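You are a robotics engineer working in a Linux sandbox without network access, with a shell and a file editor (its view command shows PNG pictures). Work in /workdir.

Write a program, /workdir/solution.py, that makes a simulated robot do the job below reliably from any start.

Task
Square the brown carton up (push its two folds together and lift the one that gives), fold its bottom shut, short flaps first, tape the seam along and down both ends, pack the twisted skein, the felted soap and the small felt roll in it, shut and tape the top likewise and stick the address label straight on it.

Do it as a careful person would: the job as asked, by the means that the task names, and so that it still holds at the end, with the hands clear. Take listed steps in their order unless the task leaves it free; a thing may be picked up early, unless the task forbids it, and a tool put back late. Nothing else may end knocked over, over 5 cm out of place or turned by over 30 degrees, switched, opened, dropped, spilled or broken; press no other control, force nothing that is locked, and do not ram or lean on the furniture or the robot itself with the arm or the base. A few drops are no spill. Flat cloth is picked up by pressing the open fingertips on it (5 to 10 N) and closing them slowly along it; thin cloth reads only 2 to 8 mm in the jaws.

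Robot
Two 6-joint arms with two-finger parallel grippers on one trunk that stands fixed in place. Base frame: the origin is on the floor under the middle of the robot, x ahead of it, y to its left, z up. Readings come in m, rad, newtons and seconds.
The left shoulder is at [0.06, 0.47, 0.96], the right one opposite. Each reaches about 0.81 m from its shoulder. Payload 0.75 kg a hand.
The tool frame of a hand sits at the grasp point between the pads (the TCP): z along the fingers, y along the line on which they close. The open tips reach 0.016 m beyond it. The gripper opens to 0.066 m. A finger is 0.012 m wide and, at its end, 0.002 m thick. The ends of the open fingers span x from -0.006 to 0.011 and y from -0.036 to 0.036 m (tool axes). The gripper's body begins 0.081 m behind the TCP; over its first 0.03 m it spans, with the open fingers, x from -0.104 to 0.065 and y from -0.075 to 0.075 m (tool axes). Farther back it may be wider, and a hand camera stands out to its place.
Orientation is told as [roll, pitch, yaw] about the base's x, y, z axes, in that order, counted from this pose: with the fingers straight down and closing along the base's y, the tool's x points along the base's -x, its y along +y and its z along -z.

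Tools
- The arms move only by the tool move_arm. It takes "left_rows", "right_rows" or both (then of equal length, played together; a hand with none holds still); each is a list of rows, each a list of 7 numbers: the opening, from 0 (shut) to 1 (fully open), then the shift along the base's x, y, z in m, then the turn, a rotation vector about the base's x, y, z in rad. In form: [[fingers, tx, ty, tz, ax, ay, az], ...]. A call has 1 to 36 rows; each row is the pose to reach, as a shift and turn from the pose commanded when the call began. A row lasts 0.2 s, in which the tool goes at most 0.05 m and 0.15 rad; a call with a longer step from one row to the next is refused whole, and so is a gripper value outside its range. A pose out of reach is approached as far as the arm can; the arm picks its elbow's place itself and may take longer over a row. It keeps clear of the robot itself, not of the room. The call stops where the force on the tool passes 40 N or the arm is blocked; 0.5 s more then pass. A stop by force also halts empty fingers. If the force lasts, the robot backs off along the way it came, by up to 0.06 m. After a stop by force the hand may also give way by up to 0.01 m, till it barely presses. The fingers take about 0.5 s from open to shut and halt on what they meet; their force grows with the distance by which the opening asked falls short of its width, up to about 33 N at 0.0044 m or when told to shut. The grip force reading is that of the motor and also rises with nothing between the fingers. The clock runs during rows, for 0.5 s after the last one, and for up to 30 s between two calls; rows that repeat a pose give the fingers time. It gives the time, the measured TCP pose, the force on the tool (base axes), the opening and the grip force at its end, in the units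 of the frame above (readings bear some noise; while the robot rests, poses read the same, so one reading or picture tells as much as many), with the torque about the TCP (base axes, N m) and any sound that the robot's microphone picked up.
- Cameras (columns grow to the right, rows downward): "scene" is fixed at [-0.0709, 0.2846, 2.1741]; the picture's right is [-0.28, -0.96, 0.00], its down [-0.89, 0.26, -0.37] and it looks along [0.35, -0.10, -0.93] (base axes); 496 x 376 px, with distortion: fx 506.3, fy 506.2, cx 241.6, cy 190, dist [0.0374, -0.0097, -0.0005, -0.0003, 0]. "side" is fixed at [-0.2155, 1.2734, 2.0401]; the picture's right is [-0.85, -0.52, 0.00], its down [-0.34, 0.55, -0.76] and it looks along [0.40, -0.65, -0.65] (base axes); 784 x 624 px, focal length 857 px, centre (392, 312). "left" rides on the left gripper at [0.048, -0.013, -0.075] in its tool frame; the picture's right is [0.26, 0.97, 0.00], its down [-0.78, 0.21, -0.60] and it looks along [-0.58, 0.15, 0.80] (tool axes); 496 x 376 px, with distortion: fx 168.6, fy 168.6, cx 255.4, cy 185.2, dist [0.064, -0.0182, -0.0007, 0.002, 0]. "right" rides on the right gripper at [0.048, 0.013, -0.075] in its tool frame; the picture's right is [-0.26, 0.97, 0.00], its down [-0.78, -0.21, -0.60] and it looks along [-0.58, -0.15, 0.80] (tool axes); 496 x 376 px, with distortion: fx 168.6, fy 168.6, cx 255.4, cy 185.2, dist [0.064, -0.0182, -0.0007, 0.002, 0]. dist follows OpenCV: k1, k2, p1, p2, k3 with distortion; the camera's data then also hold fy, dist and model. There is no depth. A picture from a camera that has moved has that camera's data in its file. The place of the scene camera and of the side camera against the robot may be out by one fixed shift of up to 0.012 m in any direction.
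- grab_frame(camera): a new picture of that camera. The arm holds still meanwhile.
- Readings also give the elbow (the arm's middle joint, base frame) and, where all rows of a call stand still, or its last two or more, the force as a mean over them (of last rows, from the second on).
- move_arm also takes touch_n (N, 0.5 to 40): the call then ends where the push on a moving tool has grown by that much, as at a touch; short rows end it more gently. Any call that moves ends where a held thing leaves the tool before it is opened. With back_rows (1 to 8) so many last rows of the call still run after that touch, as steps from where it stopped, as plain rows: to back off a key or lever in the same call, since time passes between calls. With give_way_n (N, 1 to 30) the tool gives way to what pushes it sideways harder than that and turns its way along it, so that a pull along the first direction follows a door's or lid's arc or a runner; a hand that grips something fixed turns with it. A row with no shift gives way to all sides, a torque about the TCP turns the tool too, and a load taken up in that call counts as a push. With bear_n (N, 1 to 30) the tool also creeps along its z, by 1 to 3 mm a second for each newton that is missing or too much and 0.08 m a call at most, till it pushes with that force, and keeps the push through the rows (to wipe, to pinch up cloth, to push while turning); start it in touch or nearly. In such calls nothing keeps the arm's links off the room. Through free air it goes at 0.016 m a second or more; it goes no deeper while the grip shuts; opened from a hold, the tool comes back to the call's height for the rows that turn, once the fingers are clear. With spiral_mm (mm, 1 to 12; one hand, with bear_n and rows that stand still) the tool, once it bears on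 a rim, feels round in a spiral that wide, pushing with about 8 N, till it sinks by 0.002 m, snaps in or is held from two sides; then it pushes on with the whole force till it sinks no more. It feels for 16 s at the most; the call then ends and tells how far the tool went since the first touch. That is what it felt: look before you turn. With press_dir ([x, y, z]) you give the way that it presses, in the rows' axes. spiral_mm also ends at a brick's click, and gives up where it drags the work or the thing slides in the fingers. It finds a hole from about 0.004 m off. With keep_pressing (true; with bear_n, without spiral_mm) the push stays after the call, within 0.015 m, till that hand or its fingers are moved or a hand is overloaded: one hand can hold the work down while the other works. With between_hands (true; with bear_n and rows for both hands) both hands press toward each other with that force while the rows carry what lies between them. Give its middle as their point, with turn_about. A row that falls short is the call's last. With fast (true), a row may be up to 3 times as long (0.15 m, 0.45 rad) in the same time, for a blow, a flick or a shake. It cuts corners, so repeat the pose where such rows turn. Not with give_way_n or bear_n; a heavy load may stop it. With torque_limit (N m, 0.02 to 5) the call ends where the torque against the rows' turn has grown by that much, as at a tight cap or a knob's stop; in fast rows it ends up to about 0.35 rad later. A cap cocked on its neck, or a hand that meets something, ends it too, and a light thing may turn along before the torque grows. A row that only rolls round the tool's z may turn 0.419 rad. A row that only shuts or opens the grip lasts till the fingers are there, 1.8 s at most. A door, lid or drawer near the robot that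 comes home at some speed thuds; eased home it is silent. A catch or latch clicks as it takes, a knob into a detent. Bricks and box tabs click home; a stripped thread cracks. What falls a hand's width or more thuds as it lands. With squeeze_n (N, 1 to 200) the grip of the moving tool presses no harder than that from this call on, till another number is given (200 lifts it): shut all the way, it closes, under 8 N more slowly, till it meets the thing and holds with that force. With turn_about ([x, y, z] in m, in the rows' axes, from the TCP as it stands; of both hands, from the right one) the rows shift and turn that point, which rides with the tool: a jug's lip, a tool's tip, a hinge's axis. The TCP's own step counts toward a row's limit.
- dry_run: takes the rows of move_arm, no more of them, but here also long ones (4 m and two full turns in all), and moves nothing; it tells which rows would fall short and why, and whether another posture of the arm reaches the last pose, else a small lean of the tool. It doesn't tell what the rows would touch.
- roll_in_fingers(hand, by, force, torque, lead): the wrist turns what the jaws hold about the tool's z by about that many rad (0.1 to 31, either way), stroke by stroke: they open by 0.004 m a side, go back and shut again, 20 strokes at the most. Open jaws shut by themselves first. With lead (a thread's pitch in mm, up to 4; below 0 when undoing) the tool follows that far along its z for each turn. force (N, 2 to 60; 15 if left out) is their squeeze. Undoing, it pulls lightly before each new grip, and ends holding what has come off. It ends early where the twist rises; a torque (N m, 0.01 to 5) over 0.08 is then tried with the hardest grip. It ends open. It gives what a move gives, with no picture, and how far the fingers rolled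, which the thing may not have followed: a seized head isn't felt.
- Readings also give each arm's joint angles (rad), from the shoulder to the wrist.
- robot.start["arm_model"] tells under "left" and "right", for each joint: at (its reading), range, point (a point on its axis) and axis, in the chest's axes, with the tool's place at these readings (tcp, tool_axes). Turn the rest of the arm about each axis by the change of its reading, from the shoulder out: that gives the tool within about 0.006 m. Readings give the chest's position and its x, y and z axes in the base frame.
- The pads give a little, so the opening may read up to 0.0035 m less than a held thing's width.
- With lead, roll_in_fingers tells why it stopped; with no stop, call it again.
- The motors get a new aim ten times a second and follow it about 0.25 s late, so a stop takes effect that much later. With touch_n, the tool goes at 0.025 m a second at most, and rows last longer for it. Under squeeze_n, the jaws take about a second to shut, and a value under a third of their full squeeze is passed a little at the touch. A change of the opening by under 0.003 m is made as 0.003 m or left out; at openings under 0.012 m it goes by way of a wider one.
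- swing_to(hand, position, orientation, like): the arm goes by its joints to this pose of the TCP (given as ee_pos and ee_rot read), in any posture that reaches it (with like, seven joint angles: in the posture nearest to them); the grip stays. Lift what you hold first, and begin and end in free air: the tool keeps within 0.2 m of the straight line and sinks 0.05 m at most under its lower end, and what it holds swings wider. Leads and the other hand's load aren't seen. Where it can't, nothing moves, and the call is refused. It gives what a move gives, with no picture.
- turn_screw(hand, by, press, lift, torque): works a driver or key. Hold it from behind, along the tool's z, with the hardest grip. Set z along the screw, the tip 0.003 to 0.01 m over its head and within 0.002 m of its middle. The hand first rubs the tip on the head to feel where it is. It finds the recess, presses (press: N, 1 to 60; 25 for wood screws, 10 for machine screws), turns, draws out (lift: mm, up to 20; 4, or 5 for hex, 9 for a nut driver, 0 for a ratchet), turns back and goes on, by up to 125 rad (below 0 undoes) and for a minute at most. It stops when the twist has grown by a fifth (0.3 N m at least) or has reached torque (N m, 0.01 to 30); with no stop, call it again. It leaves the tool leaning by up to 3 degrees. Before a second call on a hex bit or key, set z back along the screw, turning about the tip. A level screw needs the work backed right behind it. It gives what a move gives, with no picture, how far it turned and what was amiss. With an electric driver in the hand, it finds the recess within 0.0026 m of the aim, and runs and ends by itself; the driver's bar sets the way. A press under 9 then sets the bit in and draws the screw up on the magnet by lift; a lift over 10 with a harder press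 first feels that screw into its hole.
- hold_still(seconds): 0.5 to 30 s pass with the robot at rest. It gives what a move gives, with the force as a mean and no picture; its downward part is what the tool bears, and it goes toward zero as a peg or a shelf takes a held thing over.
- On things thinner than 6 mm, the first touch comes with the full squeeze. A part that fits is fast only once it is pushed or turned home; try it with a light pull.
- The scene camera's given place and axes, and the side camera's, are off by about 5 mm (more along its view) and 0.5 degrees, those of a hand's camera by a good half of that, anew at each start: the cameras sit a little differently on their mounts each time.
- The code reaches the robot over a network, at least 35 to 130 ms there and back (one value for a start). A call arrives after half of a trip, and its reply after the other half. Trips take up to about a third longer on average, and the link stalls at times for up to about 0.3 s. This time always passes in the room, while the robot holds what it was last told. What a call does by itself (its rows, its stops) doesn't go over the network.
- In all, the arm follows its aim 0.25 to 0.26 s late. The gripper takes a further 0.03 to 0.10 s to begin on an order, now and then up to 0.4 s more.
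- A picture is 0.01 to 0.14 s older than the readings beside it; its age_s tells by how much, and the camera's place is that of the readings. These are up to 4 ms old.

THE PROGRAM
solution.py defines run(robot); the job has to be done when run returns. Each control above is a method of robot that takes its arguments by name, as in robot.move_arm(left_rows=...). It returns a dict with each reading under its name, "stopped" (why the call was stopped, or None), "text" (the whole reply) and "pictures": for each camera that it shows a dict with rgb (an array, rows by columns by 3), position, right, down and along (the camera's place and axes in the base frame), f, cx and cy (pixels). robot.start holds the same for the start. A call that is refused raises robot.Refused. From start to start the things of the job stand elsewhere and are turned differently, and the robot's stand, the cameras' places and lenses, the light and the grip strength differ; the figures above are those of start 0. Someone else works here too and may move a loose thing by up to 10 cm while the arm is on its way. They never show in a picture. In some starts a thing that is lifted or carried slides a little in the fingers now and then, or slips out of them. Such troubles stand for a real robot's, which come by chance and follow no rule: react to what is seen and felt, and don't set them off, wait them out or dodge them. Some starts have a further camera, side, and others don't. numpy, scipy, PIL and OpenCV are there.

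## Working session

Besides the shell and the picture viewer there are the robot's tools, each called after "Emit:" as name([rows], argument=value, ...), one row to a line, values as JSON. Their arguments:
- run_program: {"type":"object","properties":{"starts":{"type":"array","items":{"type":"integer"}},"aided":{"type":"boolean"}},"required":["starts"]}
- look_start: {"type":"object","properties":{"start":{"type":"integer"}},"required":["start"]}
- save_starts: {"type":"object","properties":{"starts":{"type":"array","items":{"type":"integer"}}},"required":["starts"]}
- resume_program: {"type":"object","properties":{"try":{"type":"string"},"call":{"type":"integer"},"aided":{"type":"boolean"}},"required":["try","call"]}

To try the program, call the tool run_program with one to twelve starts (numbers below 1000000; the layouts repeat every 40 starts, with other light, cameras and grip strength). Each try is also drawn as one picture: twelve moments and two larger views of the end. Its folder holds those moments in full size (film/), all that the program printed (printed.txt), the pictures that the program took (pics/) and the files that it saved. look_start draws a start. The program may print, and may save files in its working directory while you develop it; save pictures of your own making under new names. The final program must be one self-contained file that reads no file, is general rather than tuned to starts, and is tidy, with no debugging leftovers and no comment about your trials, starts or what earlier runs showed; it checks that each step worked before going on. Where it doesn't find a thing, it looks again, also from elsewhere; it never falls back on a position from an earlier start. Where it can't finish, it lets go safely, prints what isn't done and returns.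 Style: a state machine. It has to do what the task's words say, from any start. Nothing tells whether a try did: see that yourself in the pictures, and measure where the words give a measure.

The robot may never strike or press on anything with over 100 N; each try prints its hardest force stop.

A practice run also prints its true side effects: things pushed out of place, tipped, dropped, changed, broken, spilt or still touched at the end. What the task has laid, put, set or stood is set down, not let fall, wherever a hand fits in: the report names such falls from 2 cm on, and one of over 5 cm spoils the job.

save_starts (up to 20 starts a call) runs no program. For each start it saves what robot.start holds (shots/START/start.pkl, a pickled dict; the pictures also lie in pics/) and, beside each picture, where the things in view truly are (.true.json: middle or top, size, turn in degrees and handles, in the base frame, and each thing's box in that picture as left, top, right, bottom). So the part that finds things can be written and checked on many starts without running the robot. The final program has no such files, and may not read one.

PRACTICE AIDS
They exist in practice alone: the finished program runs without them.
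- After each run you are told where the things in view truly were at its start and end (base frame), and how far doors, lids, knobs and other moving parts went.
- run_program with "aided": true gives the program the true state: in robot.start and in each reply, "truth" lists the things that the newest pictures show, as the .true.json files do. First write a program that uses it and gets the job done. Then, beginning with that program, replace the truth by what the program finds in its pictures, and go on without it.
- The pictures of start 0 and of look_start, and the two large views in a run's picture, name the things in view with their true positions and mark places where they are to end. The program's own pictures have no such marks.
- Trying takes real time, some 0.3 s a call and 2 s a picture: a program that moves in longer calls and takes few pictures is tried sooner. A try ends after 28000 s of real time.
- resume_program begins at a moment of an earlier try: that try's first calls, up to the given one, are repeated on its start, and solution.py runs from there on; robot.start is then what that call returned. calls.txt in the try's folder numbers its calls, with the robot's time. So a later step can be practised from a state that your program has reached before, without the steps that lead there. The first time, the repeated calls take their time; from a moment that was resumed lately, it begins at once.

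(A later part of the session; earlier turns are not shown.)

```bash
cd /workdir && wc dev/src/*.py && cat dev/src/a_base.py
```

```text
   519   2971  23282 dev/src/a_base.py
   530   3873  29832 dev/src/b_eyes.py
   958   6755  53249 dev/src/c_job.py
     6     14    115 dev/src/d_run.py
    16    131    984 dev/src/t1.py
    23    212   1443 dev/src/x1.py
    17    110    809 dev/src/x2.py
     9     44    333 dev/src/x3.py
   187   1398  11372 dev/src/z_dbg.py
  2265  15508 121419 total
"""Squares, tapes, packs, shuts and labels a carton with two arms.

Lengths are in metres, forces in newtons and angles in degrees, except joint angles and rotation vectors (rad).
"""
import collections
import contextlib
import functools
import itertools
import math
import re

import cv2
import numpy as np
from scipy.optimize import least_squares
from scipy.spatial.transform import Rotation

X, Y, Z = np.eye(3)
NONE = np.zeros(3)
DOWN = np.diag([-1.0, 1.0, -1.0])
TIP, JAWS = 0.016, 0.066
TABLE = 0.74
LONG, SHORT, HIGH, FLAP, BOARD = 0.21, 0.14, 0.101, 0.07, 0.0035


class Trouble(Exception):
    """A step cannot be finished."""


class Stopped(Trouble):
    """The robot ended a motion early."""


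# ---------------------------------------------------------------- geometry

def vec(*a):
    return np.array(a, float)


def norm(v):
    return math.sqrt(np.dot(v, v))


def unit(v):
    return np.asarray(v, float) / norm(v)


def units(v):
    return v / (np.linalg.norm(v, axis=-1, keepdims=True) + 1e-12)


def sin(degrees):
    return math.sin(math.radians(degrees))


def cos(degrees):
    return math.cos(math.radians(degrees))


def ramp(x, x0, x1, y0, y1):
    return float(np.interp(x, [x0, x1], [y0, y1]))


def turn(rv):
    return cv2.Rodrigues(np.asarray(rv, float))[0]


def rot(axis, degrees):
    return turn(unit(axis) * math.radians(degrees))


def rotvec(R):
    return Rotation.from_matrix(R).as_rotvec()


def heading(degrees):
    return vec(cos(degrees), sin(degrees), 0)


def azimuth(v):
    return math.degrees(math.atan2(v[1], v[0]))


def wrap(angle, period=360.0):
    return (angle + period / 2) % period - period / 2


def level(p, z=TABLE):
    return vec(p[0], p[1], z)


def lean(toward, tilt, roll=0.0):
    """Tool axes with the fingers tilted from straight down toward a heading, then rolled."""
    return rot(Z, toward) @ rot(Y, -tilt) @ DOWN @ rot(Z, roll)


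def tip_at(point, R, grip=None, push=None):
    """A way point that puts the middle between the fingertips at a point."""
    return point - TIP * R[:, 2], R, grip, push


def block(middle, yaw, size):
    """An obstacle: middle, axes and half sizes."""
    return np.asarray(middle, float), rot(Z, yaw), np.asarray(size, float) / 2


def between(low, high):
    return block(np.add(low, high) / 2, 0, np.subtract(high, low))


def depths(balls, blocks):
    """How deep the balls (rows of x, y, z, radius) reach into each of the blocks."""
    found = []
    for middle, axes, half in blocks:
        out = np.abs((balls[:, :3] - middle) @ axes) - half
        gap = np.linalg.norm(np.maximum(out, 0), axis=1) + np.minimum(out.max(axis=1), 0) - balls[:, 3]
        found.append(max(0.0, -gap.min()))
    return np.array(found)


def overlap(balls, blocks):
    return depths(balls, blocks).max(initial=0.0)


# ---------------------------------------------------------------- arms

class Arm:
    """Kinematics, corrected readings and the running command of one arm."""

    JOINTS = [0, 1, 3, 4, 5, 6]
    FRICTION = vec(0.0018, 0.0104, 0.0068, 0.0039, 0.0031, 0.0031)
    SAG = vec(0.0, 0.0375, 0.0174, 0.006, 0.051, 0.0)
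    GIVE = 1 / vec(70, 250, 230, 80, 150, 80)
    BODY = np.array([[0, y, -0.095, 0.02] for y in (-0.06, -0.03, 0, 0.03, 0.06)]
                    + [[0, 0, z, 0.042] for z in (-0.125, -0.16, -0.2)]
                    + [[0.05, 0, -0.088, 0.018], [-0.06, 0, -0.115, 0.028], [-0.095, 0, -0.112, 0.028]])

    def __init__(self, name, start):
        self.name, self.side = name, 1 if name == "left" else -1
        model, chest = start["arm_model"][name], np.array(start["chest position"])
        self.q0 = np.array(model["at"])[self.JOINTS]
        self.range = np.array(model["range"])[self.JOINTS]
        self.points = np.array(model["point"])[self.JOINTS] + chest
        self.axes = np.array([unit(model["axis"][k]) for k in self.JOINTS])
        self.p0 = np.array(model["tcp"]) + chest
        self.R0 = Rotation.from_matrix(np.array(model["tool_axes"]).T).as_matrix()
        tcp, _, points, axes = self.fk(np.zeros(6))
        self.shoulder, self.upper = points[1], points[2] - points[1]
        self.fore, self.hand = norm(points[4] - points[2]), norm(tcp - points[4])
        self.signs = np.sign(axes.sum(axis=1))
        self.offset, self.shift = np.zeros(6), np.zeros(3)
        self.grip, self.drag, self.push, self.load = 1.0, np.zeros(6), NONE, np.zeros((0, 4))
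        self.holds, self.way_back = None, None
        self.read(start)
        self.adopt()
        self.cmd = self.command(self.p, self.R, self.q)

    def read(self, reply):
        self.raw = (np.array(reply[self.name + "_ee_pos"], float),
                    Rotation.from_euler("xyz", reply[self.name + "_ee_rot"]).as_matrix() @ DOWN,
                    np.array(reply[self.name + "_joint angles"], float)[self.JOINTS])
        self.force = np.array(reply[self.name + "_force"], float)
        self.width = reply[self.name + "_width"]
        self.correct()

    def correct(self):
        """The true pose: the joints stand off their readings by fixed amounts."""
        p, R, q = self.raw
        self.q = q + self.offset
        (p0, R0), (p1, R1) = self.fk(q)[:2], self.fk(self.q)[:2]
        self.p, self.R = p + p1 - p0 + self.shift, R1 @ R0.T @ R

    def adopt(self):
        """Take the measured pose as the aim."""
        self.aim, self.aim_q = (self.p.copy(), self.R.copy()), self.q.copy()

    @property
    def tip(self):
        return self.p + TIP * self.R[:, 2]

    @property
    def miss(self):
        return norm(self.p - self.aim[0]) + 0.05 * norm(rotvec(self.R @ self.aim[1].T))

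    def fk(self, q):
        R, t, points, axes = np.eye(3), NONE, np.empty((6, 3)), np.empty((6, 3))
        for k in range(6):
            points[k], axes[k] = R @ self.points[k] + t, R @ self.axes[k]
            R = R @ turn(self.axes[k] * (q[k] - self.q0[k]))
            t = points[k] - R @ self.points[k]
        return R @ self.p0 + t, R @ self.R0, points, axes

    def pose(self, q):
        p, R = self.fk(q)[:2]
        return p + self.shift, R

    def postures(self, p, R):
        """Both sets of joint angles that give this pose, and how far the wrist is beyond full stretch."""
        reach = p - self.shift - self.hand * R[:, 2] - self.shoulder
        upper, fore = norm(self.upper), self.fore
        beyond = norm(reach) - 0.982 * (upper + fore)
        span = norm(reach) - max(beyond, 0.0)
        bend = math.acos(max(-1.0, (span ** 2 - upper ** 2 - fore ** 2) / (2 * upper * fore)))
        slope = math.acos(reach[2] / norm(reach)) - math.atan2(fore * math.sin(bend), upper + fore * math.cos(bend))
        waist, crank = math.atan2(reach[1], reach[0]), math.atan2(self.upper[0], self.upper[2])
        M = turn(-Y * (slope + bend)) @ turn(-Z * waist) @ R
        roll, spin = math.atan2(M[1, 2], M[0, 2]), math.atan2(M[2, 1], -M[2, 0])
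        pitch = math.atan2(math.hypot(M[0, 2], M[1, 2]), M[2, 2])
        both = [vec(waist, slope - crank, bend + crank, roll + k * math.pi, pitch * (1 - 2 * k), spin + k * math.pi)
                for k in (0, 1)]
        return [wrap(q * self.signs, 2 * math.pi) for q in both], beyond

    def droop(self, p, R):
        """The shoulder's angle at this pose."""
        return self.postures(p, R)[0][0][1]

    def follow(self, p, R, near):
        """The posture nearest to a given one, whatever the joints' ranges."""
        both, beyond = self.postures(p, R)
        return near + min((wrap(q - near, 2 * math.pi) for q in both), key=norm), beyond

    def room(self, q):
        """How far each joint is from the end of its range."""
        return np.minimum(q - self.offset - self.range[:, 0], self.range[:, 1] - q + self.offset)

    def ik(self, p, R, near=None):
        """The posture for a pose, and by how much it fails to give it."""
        q, beyond = self.follow(p, R, self.aim_q if near is None else near)
        inside = np.clip(q, *(self.range.T + self.offset))
        return inside, max(beyond, 0.0) + 0.2 * norm(q - inside)

    def command(self, p, R, q):
        """The pose to ask for, so that the soft joints come to rest at p, R."""
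        at, axes_now, points, axes = self.fk(q)
        lever = np.cross(axes, at - 0.1 * axes_now[:, 2] - points) @ Z
        dq = self.drag + self.SAG * lever + self.GIVE * (np.cross(axes, at - points) @ self.push) - self.offset
        there, axes_there = self.fk(q + dq)[:2]
        return p - self.shift + there - at, axes_there @ axes_now.T @ R

    def row(self, p, R, gain):
        """Advance the aim to p, R and give the pose to ask for."""
        q, miss = self.ik(p, R)
        if miss > 0.002:
            p, R = self.pose(q)
        self.drag = np.clip(self.drag + gain * (q - self.aim_q), -self.FRICTION, self.FRICTION)
        self.aim, self.aim_q = (p, R), q
        return self.command(p, R, q)

    def halt(self, row, reset):
        """A stop leaves the command on the row's line as far along as the tool got, or resets it to hold the tool there."""
        (p0, _), (p1, R1) = row
        along = unit(p1 - p0) if norm(p1 - p0) > 1e-5 else NONE
        self.push = NONE
        self.adopt()
        self.cmd = p0 + along * np.clip(np.dot(self.raw[0] - p0, along), 0.0, norm(p1 - p0)), R1
        if reset:
            self.cmd = self.command(self.p, self.R, self.q)

    def learn(self, gain):
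        """In free air, what the tool misses its aim by is put down to the command."""
        (p, R), (cp, cR) = self.aim, self.cmd
        self.cmd = cp + gain * (self.p - p), turn(gain * rotvec(self.R @ R.T)) @ cR

    def steer(self, axis, point=NONE):
        """Likewise, but only along one axis and for a point that rides with the tool."""
        miss = self.p + self.R @ point - self.aim[0] - self.aim[1] @ point
        self.cmd = self.cmd[0] + 0.7 * np.dot(miss, axis) * axis, self.cmd[1]

    def balls(self, p, R, grip=None):
        """The hand as balls; with an opening also its fingers and what they hold."""
        local = self.BODY
        if grip is not None:
            fingers = [[0.002, k * (grip * JAWS / 2 + y), z, r] for k in (1, -1)
                       for y, z, r in ((0.002, 0.01, 0.007), (0.006, -0.012, 0.013), (0.012, -0.04, 0.022))]
            local = np.vstack([local, fingers, self.load])
        return np.column_stack([p + local[:, :3] @ R.T, local[:, 3]])

    def blocks(self):
        """The hand and forearm, where they are aimed, as obstacles for the other arm."""
        p, R = self.aim
        points = self.fk(self.aim_q)[2]
        spans = [((-0.02, -0.077, -0.115), (0.02, 0.077, -0.076)), ((-0.12, -0.025, -0.14), (0.066, 0.025, -0.08)),
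                 ((-0.04, -0.04, -0.24), (0.04, 0.04, -0.1)),
                 ((-0.02, -0.02 - self.grip * JAWS / 2, -0.08), (0.025, 0.02 + self.grip * JAWS / 2, -0.02))]
        hand = [(p + R @ np.add(low, high) / 2, R, np.subtract(high, low) / 2) for low, high in spans]
        return hand + [block(points[4] + (points[2] - points[4]) * k, 0, [0.07] * 3) for k in (0.2, 0.4, 0.6)]

    def rate(self, poses):
        """What it costs to lead the tool through these poses, and the best posture to begin in."""
        rated = []
        for first in self.postures(*poses[0][:2])[0]:
            q, worst, moved = first, 0.0, 0.3 * norm(first - self.aim_q) + 2 * (first[4] * self.aim_q[4] < 0) + 5 * (first[4] < 0)
            for p, R, *_ in poses:
                last, (q, beyond) = q, self.follow(p, R, q)
                tight = np.maximum(0.0, 0.2 - self.room(q))
                worst = max(worst, 100 * max(0.0, beyond) + 20 * max(0.0, beyond + 0.023) + 20 * np.dot(tight, tight)
                            + np.interp(abs(q[4]), [0, 0.25, 0.5], [1.7, 0.2, 0]))
                moved += abs(q[3] - last[3])
            rated.append((worst + 0.1 * moved, first))
        return min(rated, key=lambda r: r[0])


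class Hands:
    """Moves one arm or both through way points, each (position, axes, opening, push); None keeps a part."""

    PACE = vec(16, 16, 14, 9, 10, 9)

    def __init__(self, robot):
        self.robot, self.heard = robot, ""
        self.L, self.R = Arm("left", robot.start), Arm("right", robot.start)
        self.solid = {"table": [between((0.15, -1, 0), (1, 1, TABLE))],
                      "stand": [between((-0.5, -0.7, 0), (0.195, 0.7, 0.862))],
                      "shoulders": [block(arm.shoulder - 0.04 * Z, 0, (0.16, 0.16, 0.2)) for arm in (self.L, self.R)]}

    def other(self, arm):
        return self.R if arm is self.L else self.L

    @staticmethod
    def fill(ways, now, step, swing):
        """Cut the ways into rows of equal number. A shoulder starts to rise gently, or its strain would read as a blow."""
        rows, speed = {arm: [] for arm in ways}, 0.0
        for i in range(max(map(len, ways.values()))):
            goal = {}
            for arm, way in ways.items():
                given = (*way[min(i, len(way) - 1)], None, None, None)
                goal[arm] = tuple(old if new is None else new for old, new in zip(now[arm], given))
            turns = {arm: rotvec(goal[arm][1] @ now[arm][1].T) for arm in ways}
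            n = max(max(norm(goal[arm][0] - now[arm][0]) / step, norm(turns[arm]) / swing,
                        norm(goal[arm][3] - now[arm][3]) / 2.5) for arm in ways)
            rise = max(1e-9, *(arm.droop(*now[arm][:2]) - arm.droop(*goal[arm][:2]) for arm in ways))
            shares = []
            while sum(shares) < 1 - 1e-6:
                speed = min(rise / max(n, 1.0), speed + 0.012)
                shares.append(speed / rise)
            for arm in ways:
                (p, R, _, push), (target, _, grip, pushed) = now[arm], goal[arm]
                rows[arm] += [(p + (target - p) * k, turn(turns[arm] * k) @ R, grip, push + (pushed - push) * k)
                              for k in np.cumsum(shares) / sum(shares)]
            now = goal
        return rows

    def go(self, ways, step=0.03, swing=0.11, free=False, gain=5.0, **options):
        """Raises Stopped where the robot ends the motion early. free: the hands end in free air."""
        ways = {arm: [way] if isinstance(way, tuple) else list(way) for arm, way in ways.items()}
        rows = self.fill(ways, {arm: (*arm.aim, arm.grip, arm.push) for arm in ways}, step, swing)
        done, total, moving = 0, len(next(iter(rows.values()))), list(ways)
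        while done < total:
            asked, lists = {}, {}
            for arm in ways:
                asked[arm], lists[arm.name + "_rows"] = [arm.cmd], []
                for p, axes, arm.grip, arm.push in rows[arm][done:done + 36]:
                    (cp, cR), (lp, lR) = arm.row(p, axes, gain), asked[arm][-1]
                    shift, rv = cp - lp, rotvec(cR @ lR.T)
                    cp = lp + shift / max(1.0, norm(shift) / 0.049)
                    cR = turn(rv / max(1.0, norm(rv) / 0.147)) @ lR
                    asked[arm].append((cp, cR))
                    row = (arm.grip, *(cp - arm.cmd[0]), *rotvec(cR @ arm.cmd[1].T))
                    lists[arm.name + "_rows"].append([float(v) for v in row])
                arm.cmd = asked[arm][-1]
            reply = self.robot.move_arm(**lists, **options)
            self.note(reply)
            short = re.search(r"\w+ hand out of reach.*", reply["text"])
            why = reply["stopped"] or short and max(arm.miss for arm in ways) > 0.012 and short.group()
            if not why:
                done += 36
                continue
            found = re.search(r"row (\d+)", why)
            played, idle = int(found.group(1)) if found else 1, self.other(next(iter(ways)))
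            if idle not in ways:
                ways[idle] = rows[idle] = [(*idle.aim, idle.grip, idle.push)] * total
                asked[idle] = [idle.cmd] * (played + 1)
            for arm in ways:
                arm.halt(asked[arm][played - 1:played + 1], "measured one" in why)
                arm.grip = rows[arm][done + played - 1][2]
            if "left the tool" not in why or any(arm.holds and arm.name + " hand" in why for arm in ways):
                raise Stopped(why)
            done += min(played, total - done - 1)
        if free:
            for arm in moving:
                arm.learn(0.5)

    def note(self, reply):
        self.L.read(reply)
        self.R.read(reply)
        self.heard += "".join(re.findall(r"heard:(.*)", reply["text"]))

    def jaws(self, arms, grip, push=None):
        """Open or shut the fingers where they stand; a hard squeeze may count as a block, and is then finished."""
        for arm in arms:
            arm.holds, arm.load = None, np.zeros((0, 4))
        for _ in range(2):
            with contextlib.suppress(Stopped):
                return self.go({arm: [(None, None, grip, push)] * 4 for arm in arms})

    def settle(self, *arms, within=0.0015):
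        """Correct hands that are in free air till they rest at their aims."""
        for _ in range(3):
            off = [arm for arm in arms if arm.miss > within]
            if not off:
                return
            for arm in off:
                arm.learn(0.9)
                arm.aim_q = arm.ik(arm.p, arm.R)[0]
            self.go({arm: arm.aim for arm in off}, gain=12.0)

    def creep(self, goals, steps):
        """Move level in short steps, and correct the height after each."""
        starts = {arm: arm.aim[0] for arm in goals}
        for k in np.arange(1, steps + 1) / steps:
            self.go({arm: (level(starts[arm] + k * (p - starts[arm]), p[2]), *more) for arm, (p, *more) in goals.items()}, step=0.004)
            for arm in goals:
                arm.steer(Z)

    def lower(self, arm, depth):
        """Go down in steps by at most this much, till the hand lags because something bears it."""
        lag = arm.p[2] - arm.aim[0][2]
        for _ in range(round(depth / 0.007)):
            self.go({arm: (arm.aim[0] - 0.007 * Z,)})
            if arm.p[2] - arm.aim[0][2] > lag + 0.005:
                return

    def obstacles(self, arm, ignore=()):
        found = [] if "hand" in ignore else self.other(arm).blocks()
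        return found + [b for name, blocks in self.solid.items() if name not in ignore for b in blocks]

    def rate(self, arm, way, ignore=()):
        """What a way costs in reach, joint room and overlap of the hand's body with things."""
        poses = self.fill({arm: way}, {arm: (*way[0][:2], arm.grip, NONE)}, 0.05, 0.25)[arm]
        cost, first = arm.rate(poses)
        balls = np.vstack([arm.balls(p, R) for p, R, *_ in poses])
        return cost + 80 * overlap(balls, self.obstacles(arm, ignore)), first

    def choose(self, arm, options, way_for, ignore=()):
        """Of options (dislike, arguments for way_for), the arguments of the cheapest way, its posture and its cost."""
        best = None
        for dislike, *arguments in sorted(options, key=lambda o: o[0]):
            if best and dislike >= best[2]:
                break
            cost, first = self.rate(arm, way_for(*arguments), ignore)
            if not best or dislike + cost < best[2]:
                best = arguments, first, dislike + cost
        return best

    def enter(self, arm, options, way_for, ignore=()):
        """Travel to the first point of the cheapest way and give its arguments."""
        arguments, first, _ = self.choose(arm, options, way_for, ignore)
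        self.travel({arm: way_for(*arguments)[0]}, {arm: first})
        return arguments

    def route(self, arm, goal, q, grip):
        """Postures that lead to q with least overlap: directly, over higher points or by the arm's own side."""
        blocks, widest = self.obstacles(arm), max(grip, arm.grip)

        def raised(pose, near, up, back):
            return arm.ik(pose[0] + up * Z + back * unit(level(arm.shoulder - pose[0], 0)), pose[1], near)[0]

        def steps(stops, pace):
            out = []
            for a, b in zip([arm.aim_q] + stops, stops):
                n = max(1, math.ceil(np.abs((b - a) * pace).max()))
                out += [a + (b - a) * k / n for k in range(1, n + 1)]
            return out

        def reach(postures):
            return depths(np.vstack([arm.balls(*arm.pose(s), widest) for s in postures]) + vec(0, 0, 0, 0.02), blocks)

        lifts = ((0.08, 0.0), (0.16, 0.06))
        starts = [[]] + [[raised(arm.aim, arm.aim_q, *lift)] for lift in lifts]
        ends = [[]] + [[raised(goal, q, *lift)] for lift in lifts]
        aside = np.r_[arm.ik(vec(0.3, 0.36 * arm.side, 1.1), lean(0, 20))[0][:3], (arm.aim_q + q)[3:] / 2]
        routes = [a + middle + b + [q] for middle in ([], [aside]) for a in starts for b in ends]
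        best, unavoidable = None, reach([arm.aim_q, q])
        for stops in sorted(routes, key=lambda stops: len(steps(stops, self.PACE))):
            depth = (reach(steps(stops, self.PACE)) - unavoidable).max()
            if not best or depth < best[0] - 0.002:
                best = depth, stops
            if depth < 0.002:
                break
        return steps(best[1], self.PACE)

    def flip(self, arm, q):
        """Rows cannot lead the wrist through its straight position, but a swing by the joints can. Tells whether it did."""
        p, R = arm.command(*arm.pose(q), q)
        try:
            reply = self.robot.swing_to(hand=arm.name, position=p.tolist(), like=np.insert(q - arm.offset, 2, 0.0).tolist(),
                                        orientation=Rotation.from_matrix(R @ DOWN).as_euler("xyz").tolist())
        except self.robot.Refused:
            return False
        self.note(reply)
        arm.aim, arm.aim_q, arm.cmd = arm.pose(q), q, (p, R)
        if reply["stopped"]:
            arm.halt([arm.cmd] * 2, True)
            raise Stopped(reply["stopped"])
        return True

    def flip_aside(self, arm):
        """Bend the wrist the other way high up on the arm's own side."""
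        before = np.r_[arm.ik(vec(0.4, 0.4 * arm.side, 1.2), lean(0, 50))[0][:3], 0, 0.3 * np.sign(arm.aim_q[4]), 0]
        self.travel({arm: arm.pose(before)}, {arm: before})
        if not self.flip(arm, before * vec(1, 1, 1, 1, -1, 1)):
            raise Stopped(f"the {arm.name} wrist does not swing over")

    def travel(self, goals, postures=None):
        """Go by the joints to way points in free air."""
        ways = {}
        for arm, goal in goals.items():
            p, R, grip, push = (*goal, None, None)[:4]
            q = arm.ik(p, R, (postures or {}).get(arm, arm.rate([goal])[1]))[0]
            route = [arm.aim_q] + self.route(arm, goal, q, arm.grip if grip is None else grip)
            ways[arm] = [(*arm.pose(s), grip, push) for s in route]
            if q[4] * arm.aim_q[4] < 0:
                bends = np.sign(q[4]) * np.array(route)[:, 4]
                before = max(np.flatnonzero(bends < -0.3), default=0)
                after = min(before + np.flatnonzero(bends[before:] > 0.3), default=len(route) - 1)
                self.go({arm: ways[arm][:before + 1]}, step=0.045, swing=0.14)
                if not self.flip(arm, route[after]):
                    self.flip_aside(arm)
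                    return self.travel(goals, {**(postures or {}), arm: q})
                ways[arm] = ways[arm][after:]
        self.go(ways, step=0.045, swing=0.14, free=True)
```

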